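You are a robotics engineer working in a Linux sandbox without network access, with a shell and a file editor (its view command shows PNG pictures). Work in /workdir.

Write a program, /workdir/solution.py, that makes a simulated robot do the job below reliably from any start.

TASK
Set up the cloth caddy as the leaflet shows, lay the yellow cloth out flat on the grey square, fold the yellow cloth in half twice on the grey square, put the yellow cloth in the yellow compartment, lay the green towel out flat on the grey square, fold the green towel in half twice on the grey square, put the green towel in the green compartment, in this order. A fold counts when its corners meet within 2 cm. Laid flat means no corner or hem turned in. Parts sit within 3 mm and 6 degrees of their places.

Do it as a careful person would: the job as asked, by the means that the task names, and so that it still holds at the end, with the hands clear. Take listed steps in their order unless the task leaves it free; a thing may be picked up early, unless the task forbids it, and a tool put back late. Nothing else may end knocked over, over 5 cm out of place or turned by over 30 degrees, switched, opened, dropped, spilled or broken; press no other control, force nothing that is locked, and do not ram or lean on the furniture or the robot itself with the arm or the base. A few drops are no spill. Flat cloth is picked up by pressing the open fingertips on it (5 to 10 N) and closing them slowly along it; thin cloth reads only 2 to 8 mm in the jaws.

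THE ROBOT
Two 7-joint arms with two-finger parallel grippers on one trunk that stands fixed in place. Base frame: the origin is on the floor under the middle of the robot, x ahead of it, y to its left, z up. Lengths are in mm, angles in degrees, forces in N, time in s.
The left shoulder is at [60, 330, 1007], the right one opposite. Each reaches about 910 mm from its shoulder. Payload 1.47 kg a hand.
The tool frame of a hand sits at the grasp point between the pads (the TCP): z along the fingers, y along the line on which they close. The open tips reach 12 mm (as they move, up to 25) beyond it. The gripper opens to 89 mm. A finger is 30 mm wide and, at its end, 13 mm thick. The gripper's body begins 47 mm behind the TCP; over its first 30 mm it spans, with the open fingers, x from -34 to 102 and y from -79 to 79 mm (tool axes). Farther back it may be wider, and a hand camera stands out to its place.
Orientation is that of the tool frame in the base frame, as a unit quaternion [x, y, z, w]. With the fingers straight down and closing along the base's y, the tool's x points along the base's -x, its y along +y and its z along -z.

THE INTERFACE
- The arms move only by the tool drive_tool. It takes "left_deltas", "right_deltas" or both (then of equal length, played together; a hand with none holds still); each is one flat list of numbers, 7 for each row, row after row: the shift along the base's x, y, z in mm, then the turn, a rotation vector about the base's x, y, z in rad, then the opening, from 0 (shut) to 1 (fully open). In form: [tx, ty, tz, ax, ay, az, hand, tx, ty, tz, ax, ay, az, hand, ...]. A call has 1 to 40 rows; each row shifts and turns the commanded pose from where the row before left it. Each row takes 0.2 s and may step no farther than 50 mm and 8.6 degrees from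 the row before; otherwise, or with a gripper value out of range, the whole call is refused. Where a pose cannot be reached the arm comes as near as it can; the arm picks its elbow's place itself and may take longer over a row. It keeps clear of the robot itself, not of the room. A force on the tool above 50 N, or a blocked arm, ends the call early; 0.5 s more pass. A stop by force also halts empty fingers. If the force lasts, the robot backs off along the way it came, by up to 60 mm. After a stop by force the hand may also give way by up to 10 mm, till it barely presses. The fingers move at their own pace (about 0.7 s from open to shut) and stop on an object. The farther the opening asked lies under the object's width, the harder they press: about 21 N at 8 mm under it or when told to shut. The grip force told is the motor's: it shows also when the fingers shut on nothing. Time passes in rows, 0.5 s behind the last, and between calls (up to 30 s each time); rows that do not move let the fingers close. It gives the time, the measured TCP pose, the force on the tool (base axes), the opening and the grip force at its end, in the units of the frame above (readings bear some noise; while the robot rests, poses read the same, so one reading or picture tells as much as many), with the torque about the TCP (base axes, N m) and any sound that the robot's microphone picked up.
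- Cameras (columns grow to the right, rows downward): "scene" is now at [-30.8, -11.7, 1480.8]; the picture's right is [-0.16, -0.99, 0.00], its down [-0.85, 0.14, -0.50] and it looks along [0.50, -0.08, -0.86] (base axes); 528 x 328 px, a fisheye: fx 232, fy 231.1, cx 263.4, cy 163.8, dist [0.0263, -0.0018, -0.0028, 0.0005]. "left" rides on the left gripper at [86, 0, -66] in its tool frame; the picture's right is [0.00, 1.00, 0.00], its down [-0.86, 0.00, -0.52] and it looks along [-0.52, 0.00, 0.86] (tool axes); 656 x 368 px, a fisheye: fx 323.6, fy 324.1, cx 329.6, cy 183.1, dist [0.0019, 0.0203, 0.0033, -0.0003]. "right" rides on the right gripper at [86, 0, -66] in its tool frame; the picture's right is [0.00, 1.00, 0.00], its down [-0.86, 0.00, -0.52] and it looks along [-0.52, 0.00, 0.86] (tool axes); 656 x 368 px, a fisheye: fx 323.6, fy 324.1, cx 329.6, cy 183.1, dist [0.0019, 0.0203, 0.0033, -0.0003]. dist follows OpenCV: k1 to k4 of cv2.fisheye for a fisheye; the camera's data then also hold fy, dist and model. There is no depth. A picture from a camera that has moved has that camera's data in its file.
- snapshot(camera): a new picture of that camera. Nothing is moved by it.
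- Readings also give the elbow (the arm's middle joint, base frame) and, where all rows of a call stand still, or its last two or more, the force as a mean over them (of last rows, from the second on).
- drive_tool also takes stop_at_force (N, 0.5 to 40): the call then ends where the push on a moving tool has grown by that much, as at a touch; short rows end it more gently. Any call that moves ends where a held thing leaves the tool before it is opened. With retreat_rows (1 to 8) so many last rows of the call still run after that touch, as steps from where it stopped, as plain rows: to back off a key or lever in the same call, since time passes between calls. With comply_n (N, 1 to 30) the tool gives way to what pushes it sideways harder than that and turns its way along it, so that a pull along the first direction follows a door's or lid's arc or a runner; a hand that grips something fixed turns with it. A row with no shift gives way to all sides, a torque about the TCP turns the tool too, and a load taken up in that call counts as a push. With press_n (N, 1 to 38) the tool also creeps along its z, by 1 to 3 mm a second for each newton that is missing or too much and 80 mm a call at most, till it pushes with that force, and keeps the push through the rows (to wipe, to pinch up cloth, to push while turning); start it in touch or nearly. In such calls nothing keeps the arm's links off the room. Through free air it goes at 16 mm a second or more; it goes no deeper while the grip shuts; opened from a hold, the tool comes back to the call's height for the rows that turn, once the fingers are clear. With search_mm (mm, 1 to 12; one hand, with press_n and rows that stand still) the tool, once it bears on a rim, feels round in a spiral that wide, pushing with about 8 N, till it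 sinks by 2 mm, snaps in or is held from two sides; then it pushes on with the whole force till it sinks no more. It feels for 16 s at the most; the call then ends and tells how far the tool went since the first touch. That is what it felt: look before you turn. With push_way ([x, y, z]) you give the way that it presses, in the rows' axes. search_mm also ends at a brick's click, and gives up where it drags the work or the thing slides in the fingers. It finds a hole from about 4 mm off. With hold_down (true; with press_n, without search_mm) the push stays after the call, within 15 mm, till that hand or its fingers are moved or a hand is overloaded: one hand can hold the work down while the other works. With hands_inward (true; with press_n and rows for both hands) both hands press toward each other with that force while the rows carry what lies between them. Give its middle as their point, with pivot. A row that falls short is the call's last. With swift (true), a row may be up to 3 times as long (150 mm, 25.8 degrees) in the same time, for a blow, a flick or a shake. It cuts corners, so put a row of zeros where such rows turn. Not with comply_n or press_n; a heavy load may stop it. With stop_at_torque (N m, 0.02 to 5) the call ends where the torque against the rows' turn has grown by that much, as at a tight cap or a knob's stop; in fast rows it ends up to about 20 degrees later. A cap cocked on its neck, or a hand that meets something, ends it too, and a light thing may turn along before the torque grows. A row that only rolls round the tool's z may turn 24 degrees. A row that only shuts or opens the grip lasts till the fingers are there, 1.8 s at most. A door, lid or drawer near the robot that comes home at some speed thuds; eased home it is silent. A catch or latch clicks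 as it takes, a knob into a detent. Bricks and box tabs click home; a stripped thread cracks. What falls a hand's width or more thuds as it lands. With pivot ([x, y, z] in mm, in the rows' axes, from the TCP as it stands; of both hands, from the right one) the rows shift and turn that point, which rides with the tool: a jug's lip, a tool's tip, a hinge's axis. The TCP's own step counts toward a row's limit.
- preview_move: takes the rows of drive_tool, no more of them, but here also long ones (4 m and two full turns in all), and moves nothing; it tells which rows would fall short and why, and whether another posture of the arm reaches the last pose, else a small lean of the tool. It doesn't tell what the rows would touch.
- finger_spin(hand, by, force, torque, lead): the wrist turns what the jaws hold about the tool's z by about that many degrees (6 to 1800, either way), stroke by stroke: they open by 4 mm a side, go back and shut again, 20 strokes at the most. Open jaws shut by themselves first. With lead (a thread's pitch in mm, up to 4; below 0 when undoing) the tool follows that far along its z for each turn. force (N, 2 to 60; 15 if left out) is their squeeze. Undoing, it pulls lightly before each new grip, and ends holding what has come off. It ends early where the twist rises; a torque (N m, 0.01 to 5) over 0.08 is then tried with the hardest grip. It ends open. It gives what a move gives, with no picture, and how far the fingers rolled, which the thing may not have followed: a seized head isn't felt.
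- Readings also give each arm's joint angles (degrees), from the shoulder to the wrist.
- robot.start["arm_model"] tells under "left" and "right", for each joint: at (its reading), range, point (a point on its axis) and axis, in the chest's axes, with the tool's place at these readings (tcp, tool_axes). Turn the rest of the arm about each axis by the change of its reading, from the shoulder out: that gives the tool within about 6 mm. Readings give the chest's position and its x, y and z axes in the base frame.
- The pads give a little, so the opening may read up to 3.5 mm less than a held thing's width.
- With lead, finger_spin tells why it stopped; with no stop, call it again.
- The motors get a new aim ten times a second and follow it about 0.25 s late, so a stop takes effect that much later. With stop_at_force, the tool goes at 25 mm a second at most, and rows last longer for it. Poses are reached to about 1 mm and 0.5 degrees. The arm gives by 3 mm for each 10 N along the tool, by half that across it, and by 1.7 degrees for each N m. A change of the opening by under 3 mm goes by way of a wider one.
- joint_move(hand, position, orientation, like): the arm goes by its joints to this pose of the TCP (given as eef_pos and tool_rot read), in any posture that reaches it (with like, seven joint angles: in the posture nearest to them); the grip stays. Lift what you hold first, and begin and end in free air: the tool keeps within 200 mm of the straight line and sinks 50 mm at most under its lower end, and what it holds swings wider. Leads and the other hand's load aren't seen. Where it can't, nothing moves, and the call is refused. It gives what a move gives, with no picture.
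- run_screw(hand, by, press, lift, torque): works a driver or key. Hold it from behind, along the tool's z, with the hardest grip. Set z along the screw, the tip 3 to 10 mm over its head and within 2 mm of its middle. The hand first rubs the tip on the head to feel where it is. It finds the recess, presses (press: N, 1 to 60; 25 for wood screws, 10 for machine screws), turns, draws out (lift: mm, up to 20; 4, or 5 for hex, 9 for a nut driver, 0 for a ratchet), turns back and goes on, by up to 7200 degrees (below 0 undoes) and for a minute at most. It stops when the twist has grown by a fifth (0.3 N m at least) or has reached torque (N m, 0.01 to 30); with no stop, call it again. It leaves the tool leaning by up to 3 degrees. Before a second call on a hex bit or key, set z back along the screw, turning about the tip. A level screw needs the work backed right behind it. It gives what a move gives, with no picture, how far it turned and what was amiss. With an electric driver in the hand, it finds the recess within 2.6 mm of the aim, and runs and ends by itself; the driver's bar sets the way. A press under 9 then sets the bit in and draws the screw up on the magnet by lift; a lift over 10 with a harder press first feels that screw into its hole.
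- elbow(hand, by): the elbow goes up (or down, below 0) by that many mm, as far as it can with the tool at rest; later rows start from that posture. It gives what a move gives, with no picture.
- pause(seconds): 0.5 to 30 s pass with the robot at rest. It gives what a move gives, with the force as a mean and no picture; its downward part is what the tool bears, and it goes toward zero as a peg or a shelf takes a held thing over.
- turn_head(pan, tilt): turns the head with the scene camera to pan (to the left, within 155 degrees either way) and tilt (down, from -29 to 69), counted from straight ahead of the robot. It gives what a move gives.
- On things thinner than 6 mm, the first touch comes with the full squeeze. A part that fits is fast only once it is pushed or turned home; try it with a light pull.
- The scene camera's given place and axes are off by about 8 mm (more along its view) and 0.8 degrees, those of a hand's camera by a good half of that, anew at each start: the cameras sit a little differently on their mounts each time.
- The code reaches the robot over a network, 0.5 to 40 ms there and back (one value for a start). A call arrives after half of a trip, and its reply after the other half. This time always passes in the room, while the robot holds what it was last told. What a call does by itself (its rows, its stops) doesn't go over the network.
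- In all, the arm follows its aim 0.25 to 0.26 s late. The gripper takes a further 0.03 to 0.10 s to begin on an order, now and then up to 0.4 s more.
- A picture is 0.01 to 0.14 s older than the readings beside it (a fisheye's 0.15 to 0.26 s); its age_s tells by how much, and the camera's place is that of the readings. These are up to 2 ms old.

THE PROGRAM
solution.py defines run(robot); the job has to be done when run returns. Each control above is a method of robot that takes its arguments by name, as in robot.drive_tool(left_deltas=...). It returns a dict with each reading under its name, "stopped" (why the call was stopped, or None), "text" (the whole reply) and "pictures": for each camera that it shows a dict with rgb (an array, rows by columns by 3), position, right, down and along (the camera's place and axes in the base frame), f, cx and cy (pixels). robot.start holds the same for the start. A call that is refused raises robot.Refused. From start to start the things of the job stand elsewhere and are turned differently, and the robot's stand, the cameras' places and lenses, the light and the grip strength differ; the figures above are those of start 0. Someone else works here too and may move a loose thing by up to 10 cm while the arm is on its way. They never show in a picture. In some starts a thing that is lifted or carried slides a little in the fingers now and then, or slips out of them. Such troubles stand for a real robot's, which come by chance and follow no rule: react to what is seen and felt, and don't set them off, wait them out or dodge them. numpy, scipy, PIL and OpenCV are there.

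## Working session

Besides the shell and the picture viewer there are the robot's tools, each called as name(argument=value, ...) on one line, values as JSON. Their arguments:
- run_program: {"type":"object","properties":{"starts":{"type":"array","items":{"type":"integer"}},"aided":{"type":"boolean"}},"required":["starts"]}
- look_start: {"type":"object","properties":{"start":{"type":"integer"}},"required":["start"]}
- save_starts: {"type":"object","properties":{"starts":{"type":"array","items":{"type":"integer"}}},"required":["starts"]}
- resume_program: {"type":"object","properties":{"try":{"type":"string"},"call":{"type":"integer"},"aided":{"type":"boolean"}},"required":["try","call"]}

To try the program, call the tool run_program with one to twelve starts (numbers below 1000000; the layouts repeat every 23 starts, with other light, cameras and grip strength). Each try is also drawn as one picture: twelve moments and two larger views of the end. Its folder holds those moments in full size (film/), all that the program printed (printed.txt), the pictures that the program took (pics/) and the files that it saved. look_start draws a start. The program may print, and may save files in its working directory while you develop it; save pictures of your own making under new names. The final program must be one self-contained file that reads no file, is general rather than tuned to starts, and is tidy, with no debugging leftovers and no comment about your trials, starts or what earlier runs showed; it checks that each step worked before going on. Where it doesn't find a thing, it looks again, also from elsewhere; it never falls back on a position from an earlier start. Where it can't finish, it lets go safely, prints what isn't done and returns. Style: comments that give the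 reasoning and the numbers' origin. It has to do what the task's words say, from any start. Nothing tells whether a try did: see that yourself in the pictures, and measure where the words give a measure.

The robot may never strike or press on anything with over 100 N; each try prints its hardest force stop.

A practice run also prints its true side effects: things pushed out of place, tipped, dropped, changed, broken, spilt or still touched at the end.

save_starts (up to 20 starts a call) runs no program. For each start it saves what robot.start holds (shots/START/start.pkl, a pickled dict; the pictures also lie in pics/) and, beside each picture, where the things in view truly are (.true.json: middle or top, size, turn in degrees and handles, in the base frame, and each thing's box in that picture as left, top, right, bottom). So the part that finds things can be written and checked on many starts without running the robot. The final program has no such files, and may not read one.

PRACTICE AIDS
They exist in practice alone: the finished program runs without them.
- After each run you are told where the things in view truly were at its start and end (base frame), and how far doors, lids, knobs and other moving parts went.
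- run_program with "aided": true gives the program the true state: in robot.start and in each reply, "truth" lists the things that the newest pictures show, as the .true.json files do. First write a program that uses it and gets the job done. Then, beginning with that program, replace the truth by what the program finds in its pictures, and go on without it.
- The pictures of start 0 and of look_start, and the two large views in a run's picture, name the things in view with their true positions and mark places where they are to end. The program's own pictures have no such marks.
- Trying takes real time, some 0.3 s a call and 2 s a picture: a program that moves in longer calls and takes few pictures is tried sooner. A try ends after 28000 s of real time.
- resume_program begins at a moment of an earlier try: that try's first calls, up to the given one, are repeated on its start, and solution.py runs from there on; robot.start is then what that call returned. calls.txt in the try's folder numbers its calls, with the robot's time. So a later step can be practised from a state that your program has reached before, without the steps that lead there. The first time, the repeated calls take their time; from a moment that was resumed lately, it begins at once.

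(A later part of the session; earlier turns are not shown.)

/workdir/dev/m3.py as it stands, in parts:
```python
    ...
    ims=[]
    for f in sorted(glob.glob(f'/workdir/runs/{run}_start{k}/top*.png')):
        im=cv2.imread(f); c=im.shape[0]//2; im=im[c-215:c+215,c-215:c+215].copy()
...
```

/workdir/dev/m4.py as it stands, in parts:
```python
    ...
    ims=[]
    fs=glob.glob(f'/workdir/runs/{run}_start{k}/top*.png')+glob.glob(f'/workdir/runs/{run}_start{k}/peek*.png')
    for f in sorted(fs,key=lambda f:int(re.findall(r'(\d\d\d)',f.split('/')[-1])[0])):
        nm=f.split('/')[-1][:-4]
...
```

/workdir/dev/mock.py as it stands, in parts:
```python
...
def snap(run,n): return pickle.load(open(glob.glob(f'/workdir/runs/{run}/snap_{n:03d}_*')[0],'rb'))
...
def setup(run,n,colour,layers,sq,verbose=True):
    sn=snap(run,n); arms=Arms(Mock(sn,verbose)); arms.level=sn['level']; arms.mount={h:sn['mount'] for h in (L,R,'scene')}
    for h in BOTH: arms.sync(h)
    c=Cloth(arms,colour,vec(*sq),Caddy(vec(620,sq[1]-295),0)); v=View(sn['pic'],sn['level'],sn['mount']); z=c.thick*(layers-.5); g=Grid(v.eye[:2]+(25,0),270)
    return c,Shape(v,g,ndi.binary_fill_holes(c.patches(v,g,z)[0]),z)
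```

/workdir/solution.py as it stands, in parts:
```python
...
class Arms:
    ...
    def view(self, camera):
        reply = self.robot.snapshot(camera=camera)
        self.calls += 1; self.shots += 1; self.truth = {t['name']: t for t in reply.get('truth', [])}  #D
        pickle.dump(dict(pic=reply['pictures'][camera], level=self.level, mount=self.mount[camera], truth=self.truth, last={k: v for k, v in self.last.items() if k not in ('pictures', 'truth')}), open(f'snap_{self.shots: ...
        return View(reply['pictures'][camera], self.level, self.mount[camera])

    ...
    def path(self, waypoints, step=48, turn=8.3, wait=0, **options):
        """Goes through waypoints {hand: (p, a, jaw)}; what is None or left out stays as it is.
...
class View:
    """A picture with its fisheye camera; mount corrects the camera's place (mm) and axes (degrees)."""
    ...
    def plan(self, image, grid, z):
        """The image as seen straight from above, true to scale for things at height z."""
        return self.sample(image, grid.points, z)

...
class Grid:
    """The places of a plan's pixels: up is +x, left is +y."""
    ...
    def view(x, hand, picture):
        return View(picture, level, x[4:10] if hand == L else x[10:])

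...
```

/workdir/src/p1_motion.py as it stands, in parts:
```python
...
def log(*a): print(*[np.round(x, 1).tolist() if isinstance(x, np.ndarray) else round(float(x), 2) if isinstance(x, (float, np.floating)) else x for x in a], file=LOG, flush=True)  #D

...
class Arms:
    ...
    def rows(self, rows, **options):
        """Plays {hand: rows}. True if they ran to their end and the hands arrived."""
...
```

run_program(starts=[12,13,14,16,17,18,19,21,43,51,52,53], aided=true)

```text
start 12: the program ran to its end; ended at 1061 s after 602 calls; force stops 0; side effects: none; picture: runs/028_start12/film.png
truly, at the start (base frame, mm): divider middle [689.0, -578.0, 770.0], turned 22.0 degrees; yellow marker peg middle [672.0, -680.0, 761.0], turned -18.0 degrees; green marker peg middle [442.0, -687.0, 761.0], turned -9.0 degrees; yellow cloth middle [517.0, 226.0, 758.0]; grey square top [605.0, -105.0, 740.0], turned -90.0 degrees; yellow compartment top [526.0, -400.0, 744.0], turned -90.0 degrees; green towel middle [783.0, 243.0, 757.0]; green compartment top [714.0, -400.0, 744.0], turned -90.0 degrees; marker holder middle [525.0, -580.0, 749.0], turned -90.0 degrees
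truly, at the end (base frame, mm): divider middle [620.0, -401.0, 769.0], turned 90.0 degrees; yellow marker peg middle [550.0, -508.0, 777.0], turned 102.0 degrees; green marker peg middle [689.0, -507.0, 777.0], turned 124.0 degrees; yellow cloth middle [556.0, -42.0, 746.0]; grey square top [605.0, -105.0, 740.0], turned -90.0 degrees; yellow compartment top [526.0, -400.0, 744.0], turned -90.0 degrees; green towel middle [783.0, 243.0, 757.0]; green compartment top [714.0, -400.0, 744.0], turned -90.0 degrees; cloth caddy middle [620.0, -413.0, 762.0], turned -90.0 degrees; marker holder middle [525.0, -580.0, 749.0], turned -90.0 degrees; slotted rest middle [688.0, -578.0, 748.0], turned 22.0 degrees
Stopped: the yellow cloth could not be laid flat. Not done: the yellow cloth, the green towel.

start 13: the program ran to its end; ended at 834 s after 470 calls; force stops 0; side effects: none; picture: runs/028_start13/film.png
truly, at the start (base frame, mm): divider middle [713.0, -573.0, 770.0], turned -13.0 degrees; yellow marker peg middle [518.0, -596.0, 761.0], turned -78.0 degrees; green marker peg middle [495.0, -646.0, 761.0], turned -156.0 degrees; yellow cloth middle [514.0, 198.0, 756.0]; grey square top [605.0, -55.0, 740.0], turned -90.0 degrees; yellow compartment top [526.0, -350.0, 744.0], turned -90.0 degrees; green towel middle [725.0, 200.0, 759.0]; green compartment top [714.0, -350.0, 744.0], turned -90.0 degrees; cloth caddy middle [620.0, -363.0, 762.0], turned -90.0 degrees; marker holder middle [525.0, -530.0, 749.0], turned -90.0 degrees
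truly, at the end (base frame, mm): divider middle [620.0, -349.0, 769.0], turned 90.0 degrees; yellow marker peg middle [549.0, -457.0, 777.0], turned 42.0 degrees; green marker peg middle [689.0, -457.0, 777.0], turned -30.0 degrees; yellow cloth middle [595.0, -37.0, 745.0]; grey square top [605.0, -55.0, 740.0], turned -90.0 degrees; yellow compartment top [526.0, -350.0, 744.0], turned -90.0 degrees; green towel middle [725.0, 201.0, 758.0]; green compartment top [714.0, -350.0, 744.0], turned -90.0 degrees; marker holder middle [525.0, -530.0, 749.0], turned -90.0 degrees; cloth caddy middle [620.0, -363.0, 762.0], turned -90.0 degrees; slotted rest middle [713.0, -573.0, 748.0], turned -13.0 degrees
Stopped: the yellow cloth could not be folded and put away. Not done: the yellow cloth, the green towel.

start 14: the program ran to its end; ended at 1054 s after 628 calls; force stops 0; side effects: none; picture: runs/028_start14/film.png
truly, at the start (base frame, mm): divider middle [706.0, -513.0, 770.0], turned 1.0 degrees; yellow marker peg middle [438.0, -621.0, 761.0], turned 113.0 degrees; green marker peg middle [658.0, -603.0, 761.0], turned 148.0 degrees; yellow cloth middle [521.0, 224.0, 755.0]; grey square top [605.0, -55.0, 740.0], turned -90.0 degrees; yellow compartment top [526.0, -350.0, 744.0], turned -90.0 degrees; green towel middle [791.0, 263.0, 761.0]; green compartment top [714.0, -350.0, 744.0], turned -90.0 degrees; marker holder middle [525.0, -530.0, 749.0], turned -90.0 degrees
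truly, at the end (base frame, mm): divider middle [620.0, -352.0, 769.0], turned 90.0 degrees; yellow marker peg middle [550.0, -458.0, 777.0], turned -120.0 degrees; green marker peg middle [690.0, -458.0, 777.0], turned -98.0 degrees; yellow cloth middle [525.0, -343.0, 749.0]; grey square top [605.0, -55.0, 740.0], turned -90.0 degrees; yellow compartment top [526.0, -351.0, 744.0], turned -90.0 degrees; green towel middle [594.0, -30.0, 747.0]; green compartment top [714.0, -351.0, 744.0], turned -90.0 degrees; marker holder middle [525.0, -530.0, 749.0], turned -90.0 degrees; cloth caddy middle [620.0, -364.0, 762.0], turned -90.0 degrees; slotted rest middle [706.0, -513.0, 748.0], turned 1.0 degrees
Stopped: the green cloth could not be folded and put away. Not done: the green towel.

start 16: the program ran to its end; ended at 765 s after 424 calls; force stops 0; side effects: none; picture: runs/028_start16/film.png
truly, at the start (base frame, mm): divider middle [684.0, -427.0, 770.0], turned -26.0 degrees; yellow marker peg middle [521.0, -526.0, 761.0], turned -6.0 degrees; green marker peg middle [577.0, -564.0, 761.0], turned -50.0 degrees; yellow cloth middle [541.0, 349.0, 756.0]; grey square top [605.0, 45.0, 740.0], turned -90.0 degrees; yellow compartment top [526.0, -250.0, 744.0], turned -90.0 degrees; green towel middle [797.0, 365.0, 758.0]; green compartment top [714.0, -250.0, 744.0], turned -90.0 degrees; cloth caddy middle [620.0, -263.0, 762.0], turned -90.0 degrees; marker holder middle [525.0, -430.0, 749.0], turned -90.0 degrees; slotted rest middle [684.0, -427.0, 748.0], turned -26.0 degrees
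truly, at the end (base frame, mm): divider middle [619.0, -258.0, 769.0], turned 89.0 degrees; yellow marker peg middle [548.0, -363.0, 777.0], turned 106.0 degrees; green marker peg middle [688.0, -364.0, 777.0], turned 66.0 degrees; yellow cloth middle [530.0, -257.0, 750.0]; grey square top [605.0, 45.0, 740.0], turned -90.0 degrees; yellow compartment top [525.0, -256.0, 744.0], turned -91.0 degrees; green towel middle [593.0, 70.0, 747.0]; green compartment top [713.0, -258.0, 744.0], turned -91.0 degrees; marker holder middle [525.0, -430.0, 749.0], turned -90.0 degrees; cloth caddy middle [619.0, -270.0, 762.0], turned -91.0 degrees; slotted rest middle [683.0, -429.0, 748.0], turned -25.0 degrees
Stopped: the green cloth could not be folded and put away. Not done: the green towel.

start 17: the program ran to its end; ended at 213 s after 119 calls; force stops 0; side effects: none; picture: runs/028_start17/film.png
truly, at the start (base frame, mm): divider middle [775.0, -439.0, 770.0], turned -23.0 degrees; yellow marker peg middle [654.0, -471.0, 761.0], turned -24.0 degrees; green marker peg middle [445.0, -446.0, 761.0], turned -18.0 degrees; yellow cloth middle [562.0, 306.0, 754.0]; grey square top [605.0, 45.0, 740.0], turned -90.0 degrees; yellow compartment top [526.0, -250.0, 744.0], turned -90.0 degrees; green towel middle [796.0, 359.0, 758.0]; green compartment top [714.0, -250.0, 744.0], turned -90.0 degrees; cloth caddy middle [620.0, -263.0, 762.0], turned -90.0 degrees; marker holder middle [525.0, -430.0, 749.0], turned -90.0 degrees; slotted rest middle [775.0, -439.0, 748.0], turned -23.0 degrees
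truly, at the end (base frame, mm): divider middle [587.0, -238.0, 768.0], turned 118.0 degrees; yellow marker peg middle [654.0, -471.0, 761.0], turned -24.0 degrees; green marker peg middle [445.0, -446.0, 761.0], turned -18.0 degrees; yellow cloth middle [562.0, 306.0, 754.0]; grey square top [605.0, 45.0, 740.0], turned -90.0 degrees; yellow compartment top [526.0, -253.0, 744.0], turned -90.0 degrees; green towel middle [796.0, 359.0, 758.0]; green compartment top [714.0, -253.0, 744.0], turned -90.0 degrees; marker holder middle [525.0, -430.0, 749.0], turned -90.0 degrees; cloth caddy middle [620.0, -266.0, 762.0], turned -90.0 degrees; slotted rest middle [775.0, -439.0, 748.0], turned -23.0 degrees
Stopped: the divider was not found standing in its rest. Not done: the divider, the yellow peg, the green peg, the yellow cloth, the green towel.

start 18: the program ran to its end; ended at 545 s after 301 calls; force stops 0; side effects: none; picture: runs/028_start18/film.png
truly, at the start (base frame, mm): divider middle [711.0, -519.0, 770.0], turned 4.0 degrees; yellow marker peg middle [442.0, -525.0, 761.0], turned -62.0 degrees; green marker peg middle [528.0, -609.0, 761.0], turned 71.0 degrees; yellow cloth middle [567.0, 201.0, 758.0]; grey square top [605.0, -55.0, 740.0], turned -90.0 degrees; yellow compartment top [526.0, -350.0, 744.0], turned -90.0 degrees; green towel middle [792.0, 246.0, 758.0]; green compartment top [714.0, -350.0, 744.0], turned -90.0 degrees; cloth caddy middle [620.0, -363.0, 762.0], turned -90.0 degrees; marker holder middle [525.0, -530.0, 749.0], turned -90.0 degrees; slotted rest middle [711.0, -519.0, 748.0], turned 4.0 degrees
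truly, at the end (base frame, mm): divider middle [619.0, -350.0, 769.0], turned 90.0 degrees; yellow marker peg middle [549.0, -457.0, 777.0], turned 56.0 degrees; green marker peg middle [689.0, -457.0, 777.0], turned -168.0 degrees; yellow cloth middle [535.0, 17.0, 745.0]; grey square top [605.0, -55.0, 740.0], turned -90.0 degrees; yellow compartment top [525.0, -350.0, 744.0], turned -90.0 degrees; green towel middle [792.0, 246.0, 758.0]; green compartment top [713.0, -350.0, 744.0], turned -90.0 degrees; marker holder middle [525.0, -530.0, 749.0], turned -90.0 degrees; cloth caddy middle [619.0, -363.0, 762.0], turned -90.0 degrees; slotted rest middle [711.0, -519.0, 748.0], turned 4.0 degrees
Stopped: the yellow cloth could not be folded and put away. Not done: the yellow cloth, the green towel.

start 19: the program ran to its end; ended at 885 s after 484 calls; force stops 0; side effects: none; picture: runs/028_start19/film.png
truly, at the start (base frame, mm): divider middle [726.0, -510.0, 770.0], turned 3.0 degrees; yellow marker peg middle [505.0, -600.0, 761.0], turned -5.0 degrees; green marker peg middle [681.0, -609.0, 761.0], turned 147.0 degrees; yellow cloth middle [536.0, 160.0, 759.0]; grey square top [605.0, -55.0, 740.0], turned -90.0 degrees; yellow compartment top [526.0, -350.0, 744.0], turned -90.0 degrees; green towel middle [789.0, 286.0, 759.0]; green compartment top [714.0, -350.0, 744.0], turned -90.0 degrees; marker holder middle [525.0, -530.0, 749.0], turned -90.0 degrees
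truly, at the end (base frame, mm): divider middle [597.0, -386.0, 769.0], turned 100.0 degrees; yellow marker peg middle [550.0, -504.0, 784.0], turned 178.0 degrees; green marker peg middle [864.0, -449.0, 761.0], turned -97.0 degrees; yellow cloth middle [538.0, -32.0, 745.0]; grey square top [605.0, -55.0, 740.0], turned -90.0 degrees; yellow compartment top [504.0, -402.0, 744.0], turned -80.0 degrees; green towel middle [789.0, 286.0, 759.0]; green compartment top [689.0, -370.0, 744.0], turned -80.0 degrees; cloth caddy middle [599.0, -399.0, 762.0], turned -80.0 degrees; marker holder middle [524.0, -538.0, 749.0], turned -94.0 degrees; slotted rest middle [726.0, -511.0, 748.0], turned 4.0 degrees
Stopped: the yellow cloth could not be folded and put away. Not done: the yellow cloth, the green towel.

start 21: the program ran to its end; ended at 622 s after 367 calls; force stops 0; side effects: none; picture: runs/028_start21/film.png
truly, at the start (base frame, mm): divider middle [746.0, -545.0, 770.0], turned -20.0 degrees; yellow marker peg middle [625.0, -582.0, 761.0], turned 40.0 degrees; green marker peg middle [554.0, -610.0, 761.0], turned 173.0 degrees; yellow cloth middle [532.0, 187.0, 759.0]; grey square top [605.0, -55.0, 740.0], turned -90.0 degrees; yellow compartment top [526.0, -350.0, 744.0], turned -90.0 degrees; green towel middle [789.0, 265.0, 759.0]; green compartment top [714.0, -350.0, 744.0], turned -90.0 degrees; marker holder middle [525.0, -530.0, 749.0], turned -90.0 degrees
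truly, at the end (base frame, mm): divider middle [620.0, -351.0, 769.0], turned 90.0 degrees; yellow marker peg middle [550.0, -457.0, 777.0], turned 153.0 degrees; green marker peg middle [690.0, -458.0, 777.0], turned -67.0 degrees; yellow cloth middle [528.0, -344.0, 750.0]; grey square top [605.0, -55.0, 740.0], turned -90.0 degrees; yellow compartment top [526.0, -350.0, 744.0], turned -90.0 degrees; green towel middle [597.0, -32.0, 747.0]; green compartment top [714.0, -350.0, 744.0], turned -90.0 degrees; marker holder middle [525.0, -530.0, 749.0], turned -90.0 degrees; cloth caddy middle [620.0, -363.0, 762.0], turned -90.0 degrees; slotted rest middle [746.0, -545.0, 748.0], turned -19.0 degrees
Stopped: the green cloth could not be folded and put away. Not done: the green towel.

start 43: the program ran to its end; ended at 504 s after 292 calls; force stops 0; side effects: none; picture: runs/028_start43/film.png
truly, at the start (base frame, mm): divider middle [697.0, -438.0, 770.0], turned -24.0 degrees; yellow marker peg middle [745.0, -510.0, 761.0], turned 4.0 degrees; green marker peg middle [527.0, -477.0, 761.0], turned -56.0 degrees; yellow cloth middle [530.0, 332.0, 757.0]; grey square top [605.0, 45.0, 740.0], turned -90.0 degrees; yellow compartment top [526.0, -250.0, 744.0], turned -90.0 degrees; green towel middle [803.0, 393.0, 759.0]; green compartment top [714.0, -250.0, 744.0], turned -90.0 degrees; marker holder middle [525.0, -430.0, 749.0], turned -90.0 degrees
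truly, at the end (base frame, mm): divider middle [619.0, -250.0, 769.0], turned 90.0 degrees; yellow marker peg middle [549.0, -357.0, 777.0], turned 108.0 degrees; green marker peg middle [689.0, -357.0, 777.0], turned -167.0 degrees; yellow cloth middle [592.0, 66.0, 743.0]; grey square top [605.0, 45.0, 740.0], turned -90.0 degrees; yellow compartment top [525.0, -250.0, 744.0], turned -90.0 degrees; green towel middle [803.0, 393.0, 759.0]; green compartment top [713.0, -250.0, 744.0], turned -90.0 degrees; marker holder middle [525.0, -430.0, 749.0], turned -90.0 degrees; cloth caddy middle [619.0, -263.0, 762.0], turned -90.0 degrees; slotted rest middle [697.0, -438.0, 748.0], turned -24.0 degrees
Stopped: the yellow cloth could not be folded and put away. Not done: the yellow cloth, the green towel.

start 51: the program ran to its end; ended at 882 s after 480 calls; force stops 0; side effects: none; picture: runs/028_start51/film.png
truly, at the start (base frame, mm): divider middle [776.0, -426.0, 770.0], turned -3.0 degrees; yellow marker peg middle [614.0, -488.0, 751.0], turned -170.0 degrees; green marker peg middle [729.0, -565.0, 761.0], turned 67.0 degrees; yellow cloth middle [552.0, 352.0, 759.0]; grey square top [605.0, 45.0, 740.0], turned -90.0 degrees; yellow compartment top [526.0, -250.0, 744.0], turned -90.0 degrees; green towel middle [785.0, 368.0, 760.0]; green compartment top [714.0, -250.0, 744.0], turned -90.0 degrees; cloth caddy middle [620.0, -263.0, 762.0], turned -90.0 degrees; marker holder middle [575.0, -426.0, 749.0], turned -75.0 degrees
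truly, at the end (base frame, mm): divider middle [617.0, -256.0, 769.0], turned 90.0 degrees; yellow marker peg middle [546.0, -362.0, 777.0], turned -169.0 degrees; green marker peg middle [686.0, -363.0, 777.0], turned 176.0 degrees; yellow cloth middle [540.0, -210.0, 768.0]; grey square top [605.0, 45.0, 740.0], turned -90.0 degrees; yellow compartment top [523.0, -255.0, 744.0], turned -90.0 degrees; green towel middle [784.0, 368.0, 760.0]; green compartment top [711.0, -256.0, 744.0], turned -90.0 degrees; marker holder middle [575.0, -426.0, 749.0], turned -75.0 degrees; cloth caddy middle [617.0, -268.0, 762.0], turned -90.0 degrees; slotted rest middle [776.0, -426.0, 748.0], turned -3.0 degrees
Stopped: capped in stow. Not done: the yellow cloth, the green towel.

start 52: the program ran to its end; ended at 706 s after 392 calls; force stops 0; side effects: none; picture: runs/028_start52/film.png
truly, at the start (base frame, mm): divider middle [684.0, -604.0, 770.0], turned 28.0 degrees; yellow marker peg middle [536.0, -552.0, 751.0], turned 172.0 degrees; green marker peg middle [498.0, -684.0, 761.0], turned 165.0 degrees; yellow cloth middle [538.0, 152.0, 756.0]; grey square top [605.0, -105.0, 740.0], turned -90.0 degrees; yellow compartment top [526.0, -400.0, 744.0], turned -90.0 degrees; green towel middle [792.0, 206.0, 758.0]; green compartment top [714.0, -400.0, 744.0], turned -90.0 degrees; marker holder middle [502.0, -590.0, 749.0], turned -103.0 degrees
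truly, at the end (base frame, mm): divider middle [619.0, -400.0, 769.0], turned 90.0 degrees; yellow marker peg middle [549.0, -507.0, 777.0], turned 78.0 degrees; green marker peg middle [690.0, -507.0, 777.0], turned -66.0 degrees; yellow cloth middle [537.0, -39.0, 745.0]; grey square top [605.0, -105.0, 740.0], turned -90.0 degrees; yellow compartment top [526.0, -400.0, 744.0], turned -90.0 degrees; green towel middle [792.0, 206.0, 758.0]; green compartment top [714.0, -400.0, 744.0], turned -90.0 degrees; cloth caddy middle [620.0, -413.0, 762.0], turned -90.0 degrees; marker holder middle [502.0, -590.0, 749.0], turned -103.0 degrees; slotted rest middle [684.0, -604.0, 748.0], turned 28.0 degrees
Stopped: the yellow cloth could not be folded and put away. Not done: the yellow cloth, the green towel.

start 53: the program ran to its end; ended at 957 s after 523 calls; force stops 2, the hardest at 50 N; side effects: none; picture: runs/028_start53/film.png
truly, at the start (base frame, mm): divider middle [679.0, -523.0, 770.0], turned -1.0 degrees; yellow marker peg middle [655.0, -598.0, 761.0], turned -159.0 degrees; green marker peg middle [486.0, -611.0, 751.0], turned 4.0 degrees; yellow cloth middle [553.0, 173.0, 758.0]; grey square top [605.0, -55.0, 740.0], turned -90.0 degrees; yellow compartment top [526.0, -350.0, 744.0], turned -90.0 degrees; green towel middle [769.0, 284.0, 758.0]; green compartment top [714.0, -350.0, 744.0], turned -90.0 degrees; cloth caddy middle [620.0, -363.0, 762.0], turned -90.0 degrees; marker holder middle [480.0, -546.0, 749.0], turned -86.0 degrees; slotted rest middle [679.0, -523.0, 748.0], turned -1.0 degrees
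truly, at the end (base frame, mm): divider middle [620.0, -351.0, 769.0], turned 90.0 degrees; yellow marker peg middle [549.0, -459.0, 777.0], turned -45.0 degrees; green marker peg middle [690.0, -459.0, 777.0], turned -77.0 degrees; yellow cloth middle [576.0, -64.0, 743.0]; grey square top [605.0, -55.0, 740.0], turned -90.0 degrees; yellow compartment top [526.0, -352.0, 744.0], turned -90.0 degrees; green towel middle [769.0, 284.0, 758.0]; green compartment top [714.0, -352.0, 744.0], turned -90.0 degrees; marker holder middle [480.0, -546.0, 749.0], turned -86.0 degrees; cloth caddy middle [620.0, -365.0, 762.0], turned -90.0 degrees; slotted rest middle [679.0, -523.0, 748.0], turned -1.0 degrees
Stopped: the yellow cloth could not be laid flat. Not done: the yellow cloth, the green towel.
```

```bash
cd /workdir; cat > dev/lg.sh <<'E'
#!/bin/bash
# lg.sh run starts... : cloth part of the logs, compact
r=$1; shift
for k in "$@"; do echo "== $k: $(awk '/VARIANT/{p=1} p{print}' /workdir/runs/${r}_start$k/log.txt | grep -v -e untwist -e ^caddy -e '  pinch' -e stretched -e '  low' -e bears -e '  hang' -e '^\[' -e feel -e '  over' | sed -E 's/look ([0-9]+[_a-z0-9]*) t [0-9.]+ cover ([0-9.]+).*/\1:\2/; s/STEP (yellow|green) ([0-9]) (True|False|None) ([0-9]+).*/<\2\3@\4>/; s/scoop ([0-9]+) open [0-9.]+/sc/; s/unmoved/u/; s/FLAT.*/FLAT/; s/(SHORT [0-9]+ [a-z]+).*/\1/; s/; the commanded.*//' | tr '\n' ' ' | sed 's/  */ /g')"; done
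E
dev/lg.sh 028 12 13 14 16 18 19 21 43 51 52 53
```

```text
== 12: VARIANT 54 029:0.35 031_d:0.69 034_x:0.56 037_s:0.93 STOP 197 stopped in row 3 (left hand): the held thing left the tool 040_x:0.32 044_s:0.45 048_s:0.49 052_s:0.49 054_t:0.35 058_s:0.59 061_x:0.64 065_x:0.68 070_x:0.67 073_s:0.98 FLAT u 0 <1True@781> 075fold1:0.5 neat 2 [-1.0, -3.0] 0.97 0 u 57 sc 3.6 <2False@798> 078fold1:0.49 neat 2 [-3.7, -2.5] 0.96 0 u 0 sc 3.2 <2False@814> 081fold1:0.48 neat 2 [-6.7, -2.7] 0.95 0 u 6 sc 3.6 <2False@829> 084fold1:0.48 neat 2 [-7.3, -4.0] 0.96 0 u 2 sc 3.0 <2False@844> 087fold1:0.48 neat 2 [-7.9, -3.7] 0.96 0 u 2 sc 3.9 <2False@863> 090fold1:0.48 neat 2 [-7.3, -3.9] 0.96 4 u 6 sc 3.1 <2False@878> 093fold1:0.48 neat 2 [-7.8, -3.8] 0.96 0 u 6 sc 3.1 <2False@893> 096fold1:0.47 neat 2 [-8.6, -3.3] 0.95 228 100_s:0.48 103_s:0.98 FLAT u 0 <1True@1024> 105fold1:0.5 neat 2 [-1.1, -5.2] 0.99 0 u 0 sc 12.8 <2True@1049> 110fold2:0.28 neat 4 [30.7, 14.3] 0.78 1111 FAILED the yellow cloth could not be laid flat END 1061.5 
== 13: VARIANT 54 027:0.39 029_d:0.37 032_s:0.99 FLAT u 0 <1True@322> 034fold1:0.5 neat 2 [1.1, -3.9] 0.98 0 u 52 sc 6.4 <2True@347> 039fold2:0.25 neat 4 [-0.2, -3.2] 0.97 0 u 48 sc 12.4 laid 12.4 stowed 134.05 224 <4False@420> 050fold2:0.15 neat 4 [-4.6, -30.6] 0.76 671 053_d:0.22 057_s:0.48 060_x:0.81 063_s:0.98 FLAT u 0 <1True@628> 065fold1:0.5 neat 2 [4.8, -3.5] 0.96 0 u 0 sc 2.8 <2False@641> 068fold1:0.49 neat 2 [1.7, -5.0] 0.96 106 072_s:0.45 075_s:0.98 FLAT u 0 <1True@753> 077fold1:0.5 neat 2 [4.2, -4.6] 0.96 0 u 77 <2False@761> 079fold1:0.5 neat 2 [5.2, -4.0] 0.96 0 u 35 sc 3.5 <2False@777> 082fold1:0.47 neat 2 [-1.0, -2.9] 0.93 0 u 110 <2False@785> 084fold1:0.47 neat 2 [-0.5, -3.0] 0.92 0 u 113 <2False@792> 086fold1:0.47 neat 2 [-0.9, -2.8] 0.92 0 u 84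 <2False@800> 088fold1:0.47 neat 2 [-0.9, -3.0] 0.92 0 u 91 <2False@808> 090fold1:0.47 neat 2 [-1.0, -2.9] 0.93 0 u 90 <2False@816> 092fold1:0.47 neat 2 [-0.9, -3.2] 0.93 0 u 113 <2False@823> 094fold1:0.47 neat 2 [-1.0, -2.9] 0.93 0 FAILED the yellow cloth could not be folded and put away END 834.0 
== 14: VARIANT 46 028:0.38 031_d:0.33 034_x:0.51 037_s:0.96 040_s:0.99 FLAT u 0 <1True@373> 042fold1:0.5 neat 2 [-1.5, -3.8] 0.98 0 u 6 sc 7.1 <2True@398> 047fold2:0.25 neat 4 [0.3, -3.4] 0.97 0 u 109 <4False@415> 051fold2:0.25 neat 4 [0.2, -3.4] 0.97 0 u 52 sc 8.4 laid 8.1 stowed 66.06 0 <4True@459> VARIANT 46 060:0.34 062_d:0.48 065_x:0.62 068_s:0.96 071_s:1.01 FLAT u 0 <1True@624> 073fold1:0.51 neat 2 [-2.3, -4.6] 0.97 0 u 73 sc 12.0 <2True@650> 078fold2:0.26 neat 4 [5.3, -9.1] 0.94 99 083_x:0.28 085_d:0.27 088_t:0.28 091_d:0.28 095_x:0.28 SHORT 465 left SHORT 466 left 098_t:0.28 100_d:0.36 104_x:0.38 107_x:0.74 110_s:1.01 FLAT u 0 <1True@957> 112fold1:0.52 neat 2 [0.1, -3.4] 0.96 0 u 163 <2False@963> 114fold1:0.52 neat 2 [-0.1, -2.9] 0.96 0 u 135 <2False@971> 116fold1:0.52 neat 2 [-0.1, -3.0] 0.96 0 u 161 <2False@979> 118fold1:0.52 neat 2 [-0.2, -3.4] 0.96 0 u 161 <2False@987> 120fold1:0.52 neat 2 [-0.1, -3.2] 0.96 0 u 169 <2False@995> 122fold1:0.52 neat 2 [0.1, -3.1] 0.96 0 u 152 <2False@1004> 124fold1:0.52 neat 2 [-0.2, -2.9] 0.96 0 u 160 <2False@1012> 126fold1:0.52 neat 2 [0.1, -2.9] 0.96 0 u 139 <2False@1021> 128fold1:0.52 neat 2 [-0.1, -3.1] 0.96 0 u 158 <2False@1030> 130fold1:0.52 neat 2 [0.0, -3.1] 0.96 0 u 160 <2False@1038> 132fold1:0.52 neat 2 [-0.4, -2.9] 0.96 0 u 232 <2False@1045> 134fold1:0.52 neat 2 [-0.1, -3.1] 0.96 0 FAILED the green cloth could not be folded and put away END 1054.5 
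== 16: VARIANT 54 027:0.36 029_d:0.47 032_s:0.72 035_s:0.91 038_s:0.97 041_s:0.99 FLAT u 0 <1True@428> 043fold1:0.5 neat 2 [-2.9, -3.5] 0.98 0 u 0 sc 5.6 <2True@452> 048fold2:0.26 neat 4 [-0.1, -0.2] 0.97 0 u 109 <4False@470> 052fold2:0.26 neat 4 [0.1, 0.0] 0.96 0 u 78 <4False@484> 055fold2:0.26 neat 4 [0.0, -0.2] 0.97 0 u 65 sc 6.8 laid 6.8 stowed 69.58 0 <4True@531> VARIANT 40 064:0.36 066_d:0.61 069_s:0.99 FLAT u 0 <1True@627> 071fold1:0.51 neat 2 [0.3, -5.6] 0.97 0 u 249 <2False@637> SHORT 347 left SHORT 347 right 073fold1:0.52 neat 2 [0.4, -5.5] 0.97 0 u 228 <2False@647> SHORT 353 left SHORT 353 right 075fold1:0.52 neat 2 [0.9, -5.3] 0.97 0 u 235 <2False@657> SHORT 359 left SHORT 359 right 077fold1:0.52 neat 2 [0.1, -5.4] 0.97 0 u 269 <2False@667> SHORT 365 left SHORT 365 right 079fold1:0.52 neat 2 [0.6, -5.3] 0.97 0 u 248 <2False@677> SHORT 371 left SHORT 371 right 081fold1:0.52 neat 2 [0.2, -5.4] 0.97 0 u 273 <2False@686> SHORT 377 left SHORT 377 right 083fold1:0.52 neat 2 [0.3, -5.5] 0.97 0 u 263 <2False@695> SHORT 383 left SHORT 383 right 085fold1:0.52 neat 2 [0.1, -5.4] 0.97 0 u 214 <2False@705> SHORT 389 left SHORT 389 right 087fold1:0.52 neat 2 [0.4, -5.4] 0.97 0 u 273 <2False@714> SHORT 395 left SHORT 395 right 089fold1:0.52 neat 2 [0.1, -5.5] 0.97 0 u 228 <2False@724> SHORT 401 left SHORT 401 right 091fold1:0.52 neat 2 [0.5, -5.4] 0.97 0 u 245 <2False@733> SHORT 407 left SHORT 407 right 093fold1:0.52 neat 2 [0.6, -5.4] 0.97 0 u 267 <2False@744> SHORT 413 left SHORT 413 right 095fold1:0.52 neat 2 [0.6, -5.2] 0.97 0 u 240 <2False@755> SHORT 419 left SHORT 419 right 097fold1:0.52 neat 2 [0.4, -5.5] 0.97 0 FAILED the green cloth could not be folded and put away END 765.0 
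== 18: VARIANT 54 027:0.36 029_d:0.73 032_s:0.98 FLAT u 0 <1True@316> 034fold1:0.5 neat 2 [-2.0, -3.1] 0.98 0 u 0 sc 5.0 <2True@343> 039fold2:0.26 neat 4 [1.2, 0.2] 0.96 0 u 153 <4False@360> 043fold2:0.26 neat 4 [1.2, 0.3] 0.96 0 u 187 <4False@374> 046fold2:0.26 neat 4 [1.4, 0.4] 0.96 0 u 208 <4False@391> 049fold2:0.26 neat 4 [1.4, 0.3] 0.96 0 u 170 <4False@407> 052fold2:0.26 neat 4 [1.6, 0.4] 0.96 0 u 168 <4False@423> 055fold2:0.26 neat 4 [1.4, 0.0] 0.96 0 u 190 <4False@437> 058fold2:0.26 neat 4 [1.4, 0.3] 0.96 0 u 174 <4False@454> 061fold2:0.26 neat 4 [1.3, -0.1] 0.96 0 u 164 <4False@468> 064fold2:0.26 neat 4 [1.2, 0.3] 0.96 0 u 190 <4False@485> 067fold2:0.26 neat 4 [1.4, -0.1] 0.96 0 u 183 <4False@500> 070fold2:0.26 neat 4 [1.2, 0.4] 0.96 0 u 198 <4False@517> 073fold2:0.26 neat 4 [1.3, 0.0] 0.96 0 u 168 <4False@532> 076fold2:0.26 neat 4 [1.7, 0.4] 0.96 0 FAILED the yellow cloth could not be folded and put away END 544.7 
== 19: VARIANT 54 028:0.35 031_d:0.2 034_t:0.34 036_t:0.37 040_x:0.38 044_s:0.41 046_t:0.31 049_s:0.59 052_x:0.71 055_x:0.65 058_x:0.68 061_s:0.97 FLAT u 0 <1True@662> 063fold1:0.49 neat 2 [-2.7, -4.1] 0.98 0 u 8 sc 6.4 <2True@688> 068fold2:0.25 neat 4 [-1.0, -1.9] 0.96 5 u 118 <4False@706> 073fold2:0.25 neat 4 [-1.2, -1.8] 0.96 17 u 116 <4False@719> 076fold2:0.25 neat 4 [-1.1, -1.9] 0.96 8 u 155 <4False@737> 079fold2:0.25 neat 4 [-1.2, -2.0] 0.96 5 u 146 <4False@750> 082fold2:0.25 neat 4 [-1.2, -1.9] 0.96 19 u 143 <4False@767> 085fold2:0.25 neat 4 [-1.2, -1.9] 0.96 14 u 137 <4False@780> 088fold2:0.25 neat 4 [-0.9, -2.0] 0.96 5 u 164 <4False@797> 091fold2:0.25 neat 4 [-1.1, -1.9] 0.96 20 u 144 <4False@811> 094fold2:0.25 neat 4 [-1.1, -2.0] 0.96 7 u 156 <4False@828> 097fold2:0.25 neat 4 [-1.2, -2.0] 0.96 15 u 134 <4False@841> 100fold2:0.25 neat 4 [-1.1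, -2.0] 0.96 9 u 147 <4False@859> 103fold2:0.25 neat 4 [-0.9, -2.0] 0.96 17 u 198 <4False@873> 106fold2:0.25 neat 4 [-1.1, -1.9] 0.96 8 FAILED the yellow cloth could not be folded and put away END 884.9 
== 21: VARIANT 46 027:0.32 029_d:0.49 032_x:0.51 035_s:0.97 FLAT u 0 <1True@352> 037fold1:0.49 neat 2 [-2.1, -4.5] 0.98 0 u 46 sc 6.2 <2True@377> 042fold2:0.25 neat 4 [-0.2, -3.1] 0.97 0 u 44 sc 8.1 laid 7.6 stowed 66.09 0 <4True@422> VARIANT 46 052:0.35 054_d:0.59 057_s:0.98 FLAT u 0 <1True@507> 059fold1:0.51 neat 2 [-5.1, -5.3] 0.97 0 u 209 <2False@514> 061fold1:0.51 neat 2 [-5.1, -4.6] 0.97 0 u 202 <2False@522> 063fold1:0.51 neat 2 [-5.7, -5.0] 0.97 0 u 204 <2False@530> 065fold1:0.51 neat 2 [-5.0, -4.7] 0.97 0 u 203 <2False@539> 067fold1:0.51 neat 2 [-4.7, -4.4] 0.97 0 u 195 <2False@548> 069fold1:0.51 neat 2 [-5.2, -4.7] 0.97 0 u 173 <2False@556> 071fold1:0.51 neat 2 [-5.5, -4.8] 0.97 0 u 194 <2False@564> 073fold1:0.51 neat 2 [-5.3, -4.7] 0.97 0 u 190 <2False@571> 075fold1:0.51 neat 2 [-5.4, -4.5] 0.97 0 u 187 <2False@579> 077fold1:0.51 neat 2 [-5.1, -4.8] 0.97 0 u 178 <2False@587> 079fold1:0.51 neat 2 [-5.1, -4.7] 0.97 0 u 210 <2False@596> 081fold1:0.51 neat 2 [-5.3, -4.8] 0.97 0 u 214 <2False@604> 083fold1:0.51 neat 2 [-5.2, -4.6] 0.97 0 u 219 <2False@613> 085fold1:0.51 neat 2 [-5.3, -4.6] 0.97 0 FAILED the green cloth could not be folded and put away END 622.3 
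== 43: VARIANT 46 032:0.36 034_d:0.53 037_s:0.98 FLAT u 0 <1True@366> 039fold1:0.5 neat 2 [1.4, -3.7] 0.97 0 u 140 <2False@376> 041fold1:0.5 neat 2 [1.4, -3.6] 0.97 0 u 152 <2False@385> 043fold1:0.5 neat 2 [1.7, -3.7] 0.97 0 u 170 <2False@395> 045fold1:0.5 neat 2 [1.4, -3.3] 0.97 0 u 147 <2False@405> 047fold1:0.5 neat 2 [1.8, -3.4] 0.97 0 u 143 <2False@414> 049fold1:0.5 neat 2 [1.6, -3.4] 0.97 0 u 150 <2False@424> 051fold1:0.5 neat 2 [1.7, -3.4] 0.97 0 u 155 <2False@434> 053fold1:0.5 neat 2 [2.0, -3.5] 0.97 0 u 151 <2False@443> 055fold1:0.5 neat 2 [1.6, -3.4] 0.97 0 u 122 <2False@454> 057fold1:0.5 neat 2 [1.5, -3.5] 0.97 0 u 160 <2False@464> 059fold1:0.5 neat 2 [1.4, -3.6] 0.98 0 u 145 <2False@474> 061fold1:0.5 neat 2 [1.4, -3.4] 0.97 0 u 134 <2False@483> 063fold1:0.5 neat 2 [1.4, -3.5] 0.97 0 u 143 <2False@493> 065fold1:0.5 neat 2 [1.4, -3.7] 0.97 0 FAILED the yellow cloth could not be folded and put away END 504.3 
== 51: VARIANT 54 031:0.34 034_d:0.55 037_s:0.87 040_s:0.97 FLAT u 0 <1True@448> 042fold1:0.5 neat 2 [-3.6, -2.4] 0.98 0 u 0 sc 3.9 <2False@465> 045fold1:0.48 neat 2 [-4.9, -3.4] 0.95 0 u 19 sc 3.4 <2False@482> 048fold1:0.47 neat 2 [-6.1, -3.4] 0.94 0 u 14 sc 12.0 <2True@511> 053fold2:0.31 neat 4 [51.1, 18.5] 0.75 630 058_x:0.33 061_d:0.27 063_t:0.37 067_s:0.45 070_s:0.77 073_s:0.96 076_s:0.99 FLAT u 0 <1True@805> 078fold1:0.49 neat 2 [-3.5, -4.9] 0.99 0 u 16 sc 11.9 <2True@829> 083fold2:0.25 neat 4 [-1.7, -2.5] 0.96 0 u 42 sc 12.3 laid 12.3 stowed 139.52 69 FAILED capped in stow END 882.2 
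== 52: VARIANT 54 030:0.39 033_d:0.54 036_s:0.78 039_s:0.96 042_s:0.98 045_k:1.0 FLAT u 0 <1True@490> 047fold1:0.5 neat 2 [-2.5, -3.7] 0.98 0 u 9 sc 6.8 <2True@515> 052fold2:0.25 neat 4 [-0.1, -2.3] 0.96 0 u 135 <4False@531> 056fold2:0.25 neat 4 [0.4, -2.3] 0.96 0 u 131 <4False@544> 059fold2:0.25 neat 4 [0.2, -1.9] 0.96 0 u 118 <4False@561> 062fold2:0.25 neat 4 [-0.1, -2.3] 0.96 0 u 138 <4False@574> 065fold2:0.25 neat 4 [0.1, -2.3] 0.96 0 u 106 <4False@590> 068fold2:0.25 neat 4 [0.3, -2.3] 0.96 0 u 111 <4False@605> 071fold2:0.25 neat 4 [0.1, -2.4] 0.96 0 u 146 <4False@622> 074fold2:0.25 neat 4 [0.2, -2.0] 0.96 0 u 112 <4False@635> 077fold2:0.25 neat 4 [0.1, -2.3] 0.96 0 u 86 <4False@651> 080fold2:0.25 neat 4 [-0.1, -2.4] 0.96 0 u 107 <4False@664> 083fold2:0.25 neat 4 [0.1, -2.4] 0.97 0 u 126 <4False@681> 086fold2:0.25 neat 4 [0.2, -2.3] 0.96 0 u 142 <4False@694> 089fold2:0.25 neat 4 [-0.1, -2.4] 0.96 0 FAILED the yellow cloth could not be folded and put away END 706.1 
== 53: VARIANT 62 029:0.36 031_d:0.4 034_s:0.77 037_s:0.95 040_s:0.97 FLAT u 0 <1True@439> 042fold1:0.49 neat 2 [-2.8, -5.0] 0.98 0 u 0 sc 4.4 <2True@465> 047fold2:0.26 neat 4 [15.9, -7.0] 0.91 18 052_x:0.32 SHORT 297 right STOP 303 stopped in row 5 (right hand): the force on the tool passed its limit at 50 N (the readings are from after the stop) STOP 309 stopped in row 4 (right hand): the force on the tool passed its limit at 50 N (the readings are from after the stop) (hand on the other arm) SHORT 313 left 058_x:0.35 060_d:0.36 062_t:0.45 066_s:0.56 069_x:0.82 072_s:0.97 FLAT u 0 <1True@781> 074fold1:0.5 neat 2 [-0.4, -3.9] 0.98 0 u 45 sc 12.7 <2True@805> 079fold2:0.3 neat 4 [49.6, -6.0] 0.86 2067 083_s:0.41 086_s:0.62 089_s:0.93 FAILED the yellow cloth could not be laid flat END 956.9 
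```

```bash
cd /workdir; cat > /tmp/t.py <<'E'
import sys; sys.path.insert(0,'/workdir/dev')
from mock import *
import solution
ims=[]
for run,n,m,sq,col,lay in (('028_start16',71,72,(604,44),'green',2),('028_start43',39,40,(604,44),'yellow',2),('028_start18',43,45,(604,-55),'yellow',4),('028_start21',59,60,(604,-55),'green',2)):
    c,sh=setup(run,n,col,lay,sq,False); sn=snap(run,m); view=View(sn['pic'],sn['level'],sn['mount']); grid=Grid(np.array(sn['last']['right_eef_pos']),130,0.6)
    im=view.plan(view.rgb,grid,2)[...,::-1].copy()
    pixels = ((grid.centre - sh.outline) / grid.mm + grid.half)[:, ::-1].astype(np.int32)
    cv2.polylines(im,[pixels],True,(0,0,255),1); ims.append(im); print(sn['pic'].get('age_s'),sn['last']['right_eef_pos'])
cv2.imwrite('/workdir/dev/m.png',np.hstack(ims))
E
python3 /tmp/t.py; grep -h -B3 "scoop" runs/028_start{12,13,14,16,18,19,21,51,52,53}/log.txt | grep -E "bears|scoop" | sed -E 's/ +/ /g' | tr '\n' ' ' | sed -E 's/(open [0-9.]+ [0-9.]+)/\1\n/g'
```

```text
0.173 [685.4, -12.1, 849.3]
0.201 [681.2, -13.4, 846.7]
0.218 [500.3, -19.3, 846.5]
0.186 [688.9, -113.0, 851.7]
 bears 2.2 off 0.19  scoop 46 open 3.9 3.6
  bears 2.2 off 0.13  scoop 46 open 3.4 3.2
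  bears 2.2 off -0.13  scoop 46 open 8.2 3.6
  bears 2.2 off 0.13  scoop 46 open 3.0 3.0
  bears 2.2 off 0.35  scoop 46 open 6.3 3.9
  bears 2.2 off 0.01  scoop 46 open 3.1 3.1
  bears 2.2 off 0.07  scoop 46 open 3.1 3.1
  bears 2.2 off 0.13  scoop 46 open 12.8 12.8
  bears 2.2 off 0.08  scoop 46 open 6.8 6.4
  bears 4.4 off -0.77  bears 3.4 off -0.74  bears 2.43 off 0.37  scoop 54 open 12.4 12.4
  bears 2.2 off 0.33  scoop 46 open 2.8 2.8
  bears 2.2 off -0.25  scoop 46 open 4.0 3.5
  bears 2.2 off 0.15  scoop 46 open 7.1 7.1
  bears 4.4 off -0.76  bears 3.41 off -0.67  bears 2.54 off 0.3  scoop 46 open 8.4 8.4
  bears 6.6 off 0.19  scoop 46 open 12.5 12.0
  bears 2.2 off -0.04  scoop 46 open 5.6 5.6
  bears 4.4 off -1.04  bears 3.1 off -0.21  scoop 54 open 6.9 6.8
  bears 2.2 off -0.31  scoop 46 open 7.0 5.0
  bears 2.2 off 0.18  scoop 46 open 6.8 6.4
  bears 2.2 off -0.07  scoop 46 open 7.1 6.2
  bears 4.4 off -0.82  bears 3.33 off -0.46  scoop 46 open 11.3 8.1
  bears 2.2 off -0.19  scoop 46 open 4.9 3.9
  bears 2.2 off -0.09  scoop 46 open 3.4 3.4
  bears 2.2 off -0.05  scoop 46 open 12.7 12.0
  bears 2.2 off 0.27  scoop 46 open 11.9 11.9
  bears 4.4 off -0.83  bears 3.33 off -0.51  bears 2.66 off -0.09  scoop 54 open 13.7 12.3
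  bears 2.2 off 0.05  scoop 46 open 7.3 6.8
  bears 2.2 off 0.27  scoop 46 open 5.1 4.4
  bears 2.2 off 0.1  scoop 46 open 12.7 12.7
 
```

View /workdir/dev/m.png

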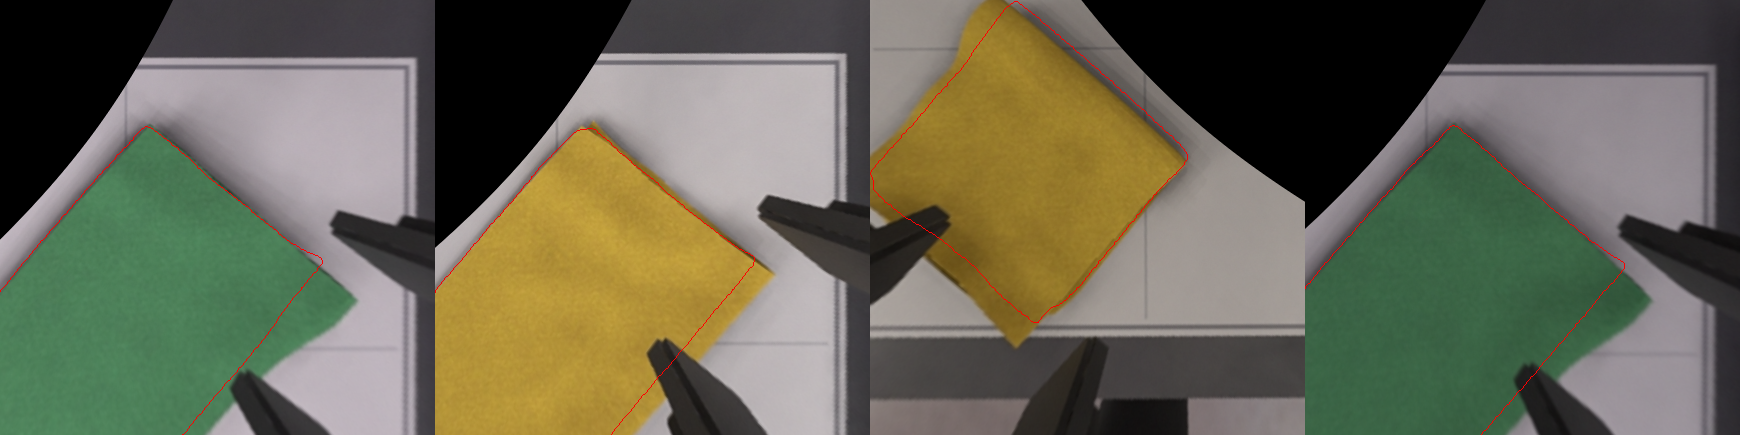

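```bash
cd /workdir; cat > dev/m5.py <<'E'
import sys,cv2,glob,numpy as np,re
# m5.py size run:start:from-to ... : peeks and tops by number, one row each
S=int(sys.argv[1]); rows=[]
for a in sys.argv[2:]:
    run,k,r=a.split(':'); lo,hi=map(int,r.split('-')); ims=[]
    fs=glob.glob(f'/workdir/runs/{run}_start{k}/top*.png')+glob.glob(f'/workdir/runs/{run}_start{k}/peek*.png')
    num=lambda f:int(re.findall(r'(\d\d\d)',f.split('/')[-1])[0])+(0.5 if 'peek' in f.split('/')[-1] else 0)
    for f in sorted(fs,key=num):
        nm=f.split('/')[-1][:-4]
        if not lo<=num(f)<hi+1 or 'scene' in nm: continue
        im=cv2.imread(f)
        if nm.startswith('top'):
            c=im.shape[0]//2; h=135 if 'fold2' in nm else 200; im=im[c-h:c+h,c-h:c+h]
        elif 'stowed' in nm: im=im[30:338,174:482]
        else: im=im[20:330,175:485]
        im=cv2.resize(im,(S,S),interpolation=cv2.INTER_AREA); cv2.putText(im,k+':'+nm,(4,14),0,0.5,(0,0,255),1); ims.append(im)
    rows+=ims
n=int(1950//S)
while len(rows)%n: rows.append(rows[0]*0)
cv2.imwrite('/workdir/dev/m.png',np.vstack([np.hstack(rows[i:i+n]) for i in range(0,len(rows),n)]))
E
python3 dev/m5.py 240 028:12:75-77 028:12:106-110 028:51:49-53 028:53:43-47 028:53:75-79 028:13:41-47 028:51:79-91 028:14:53-58 028:21:44-50 028:16:57-62
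```

```text
(no output)
```

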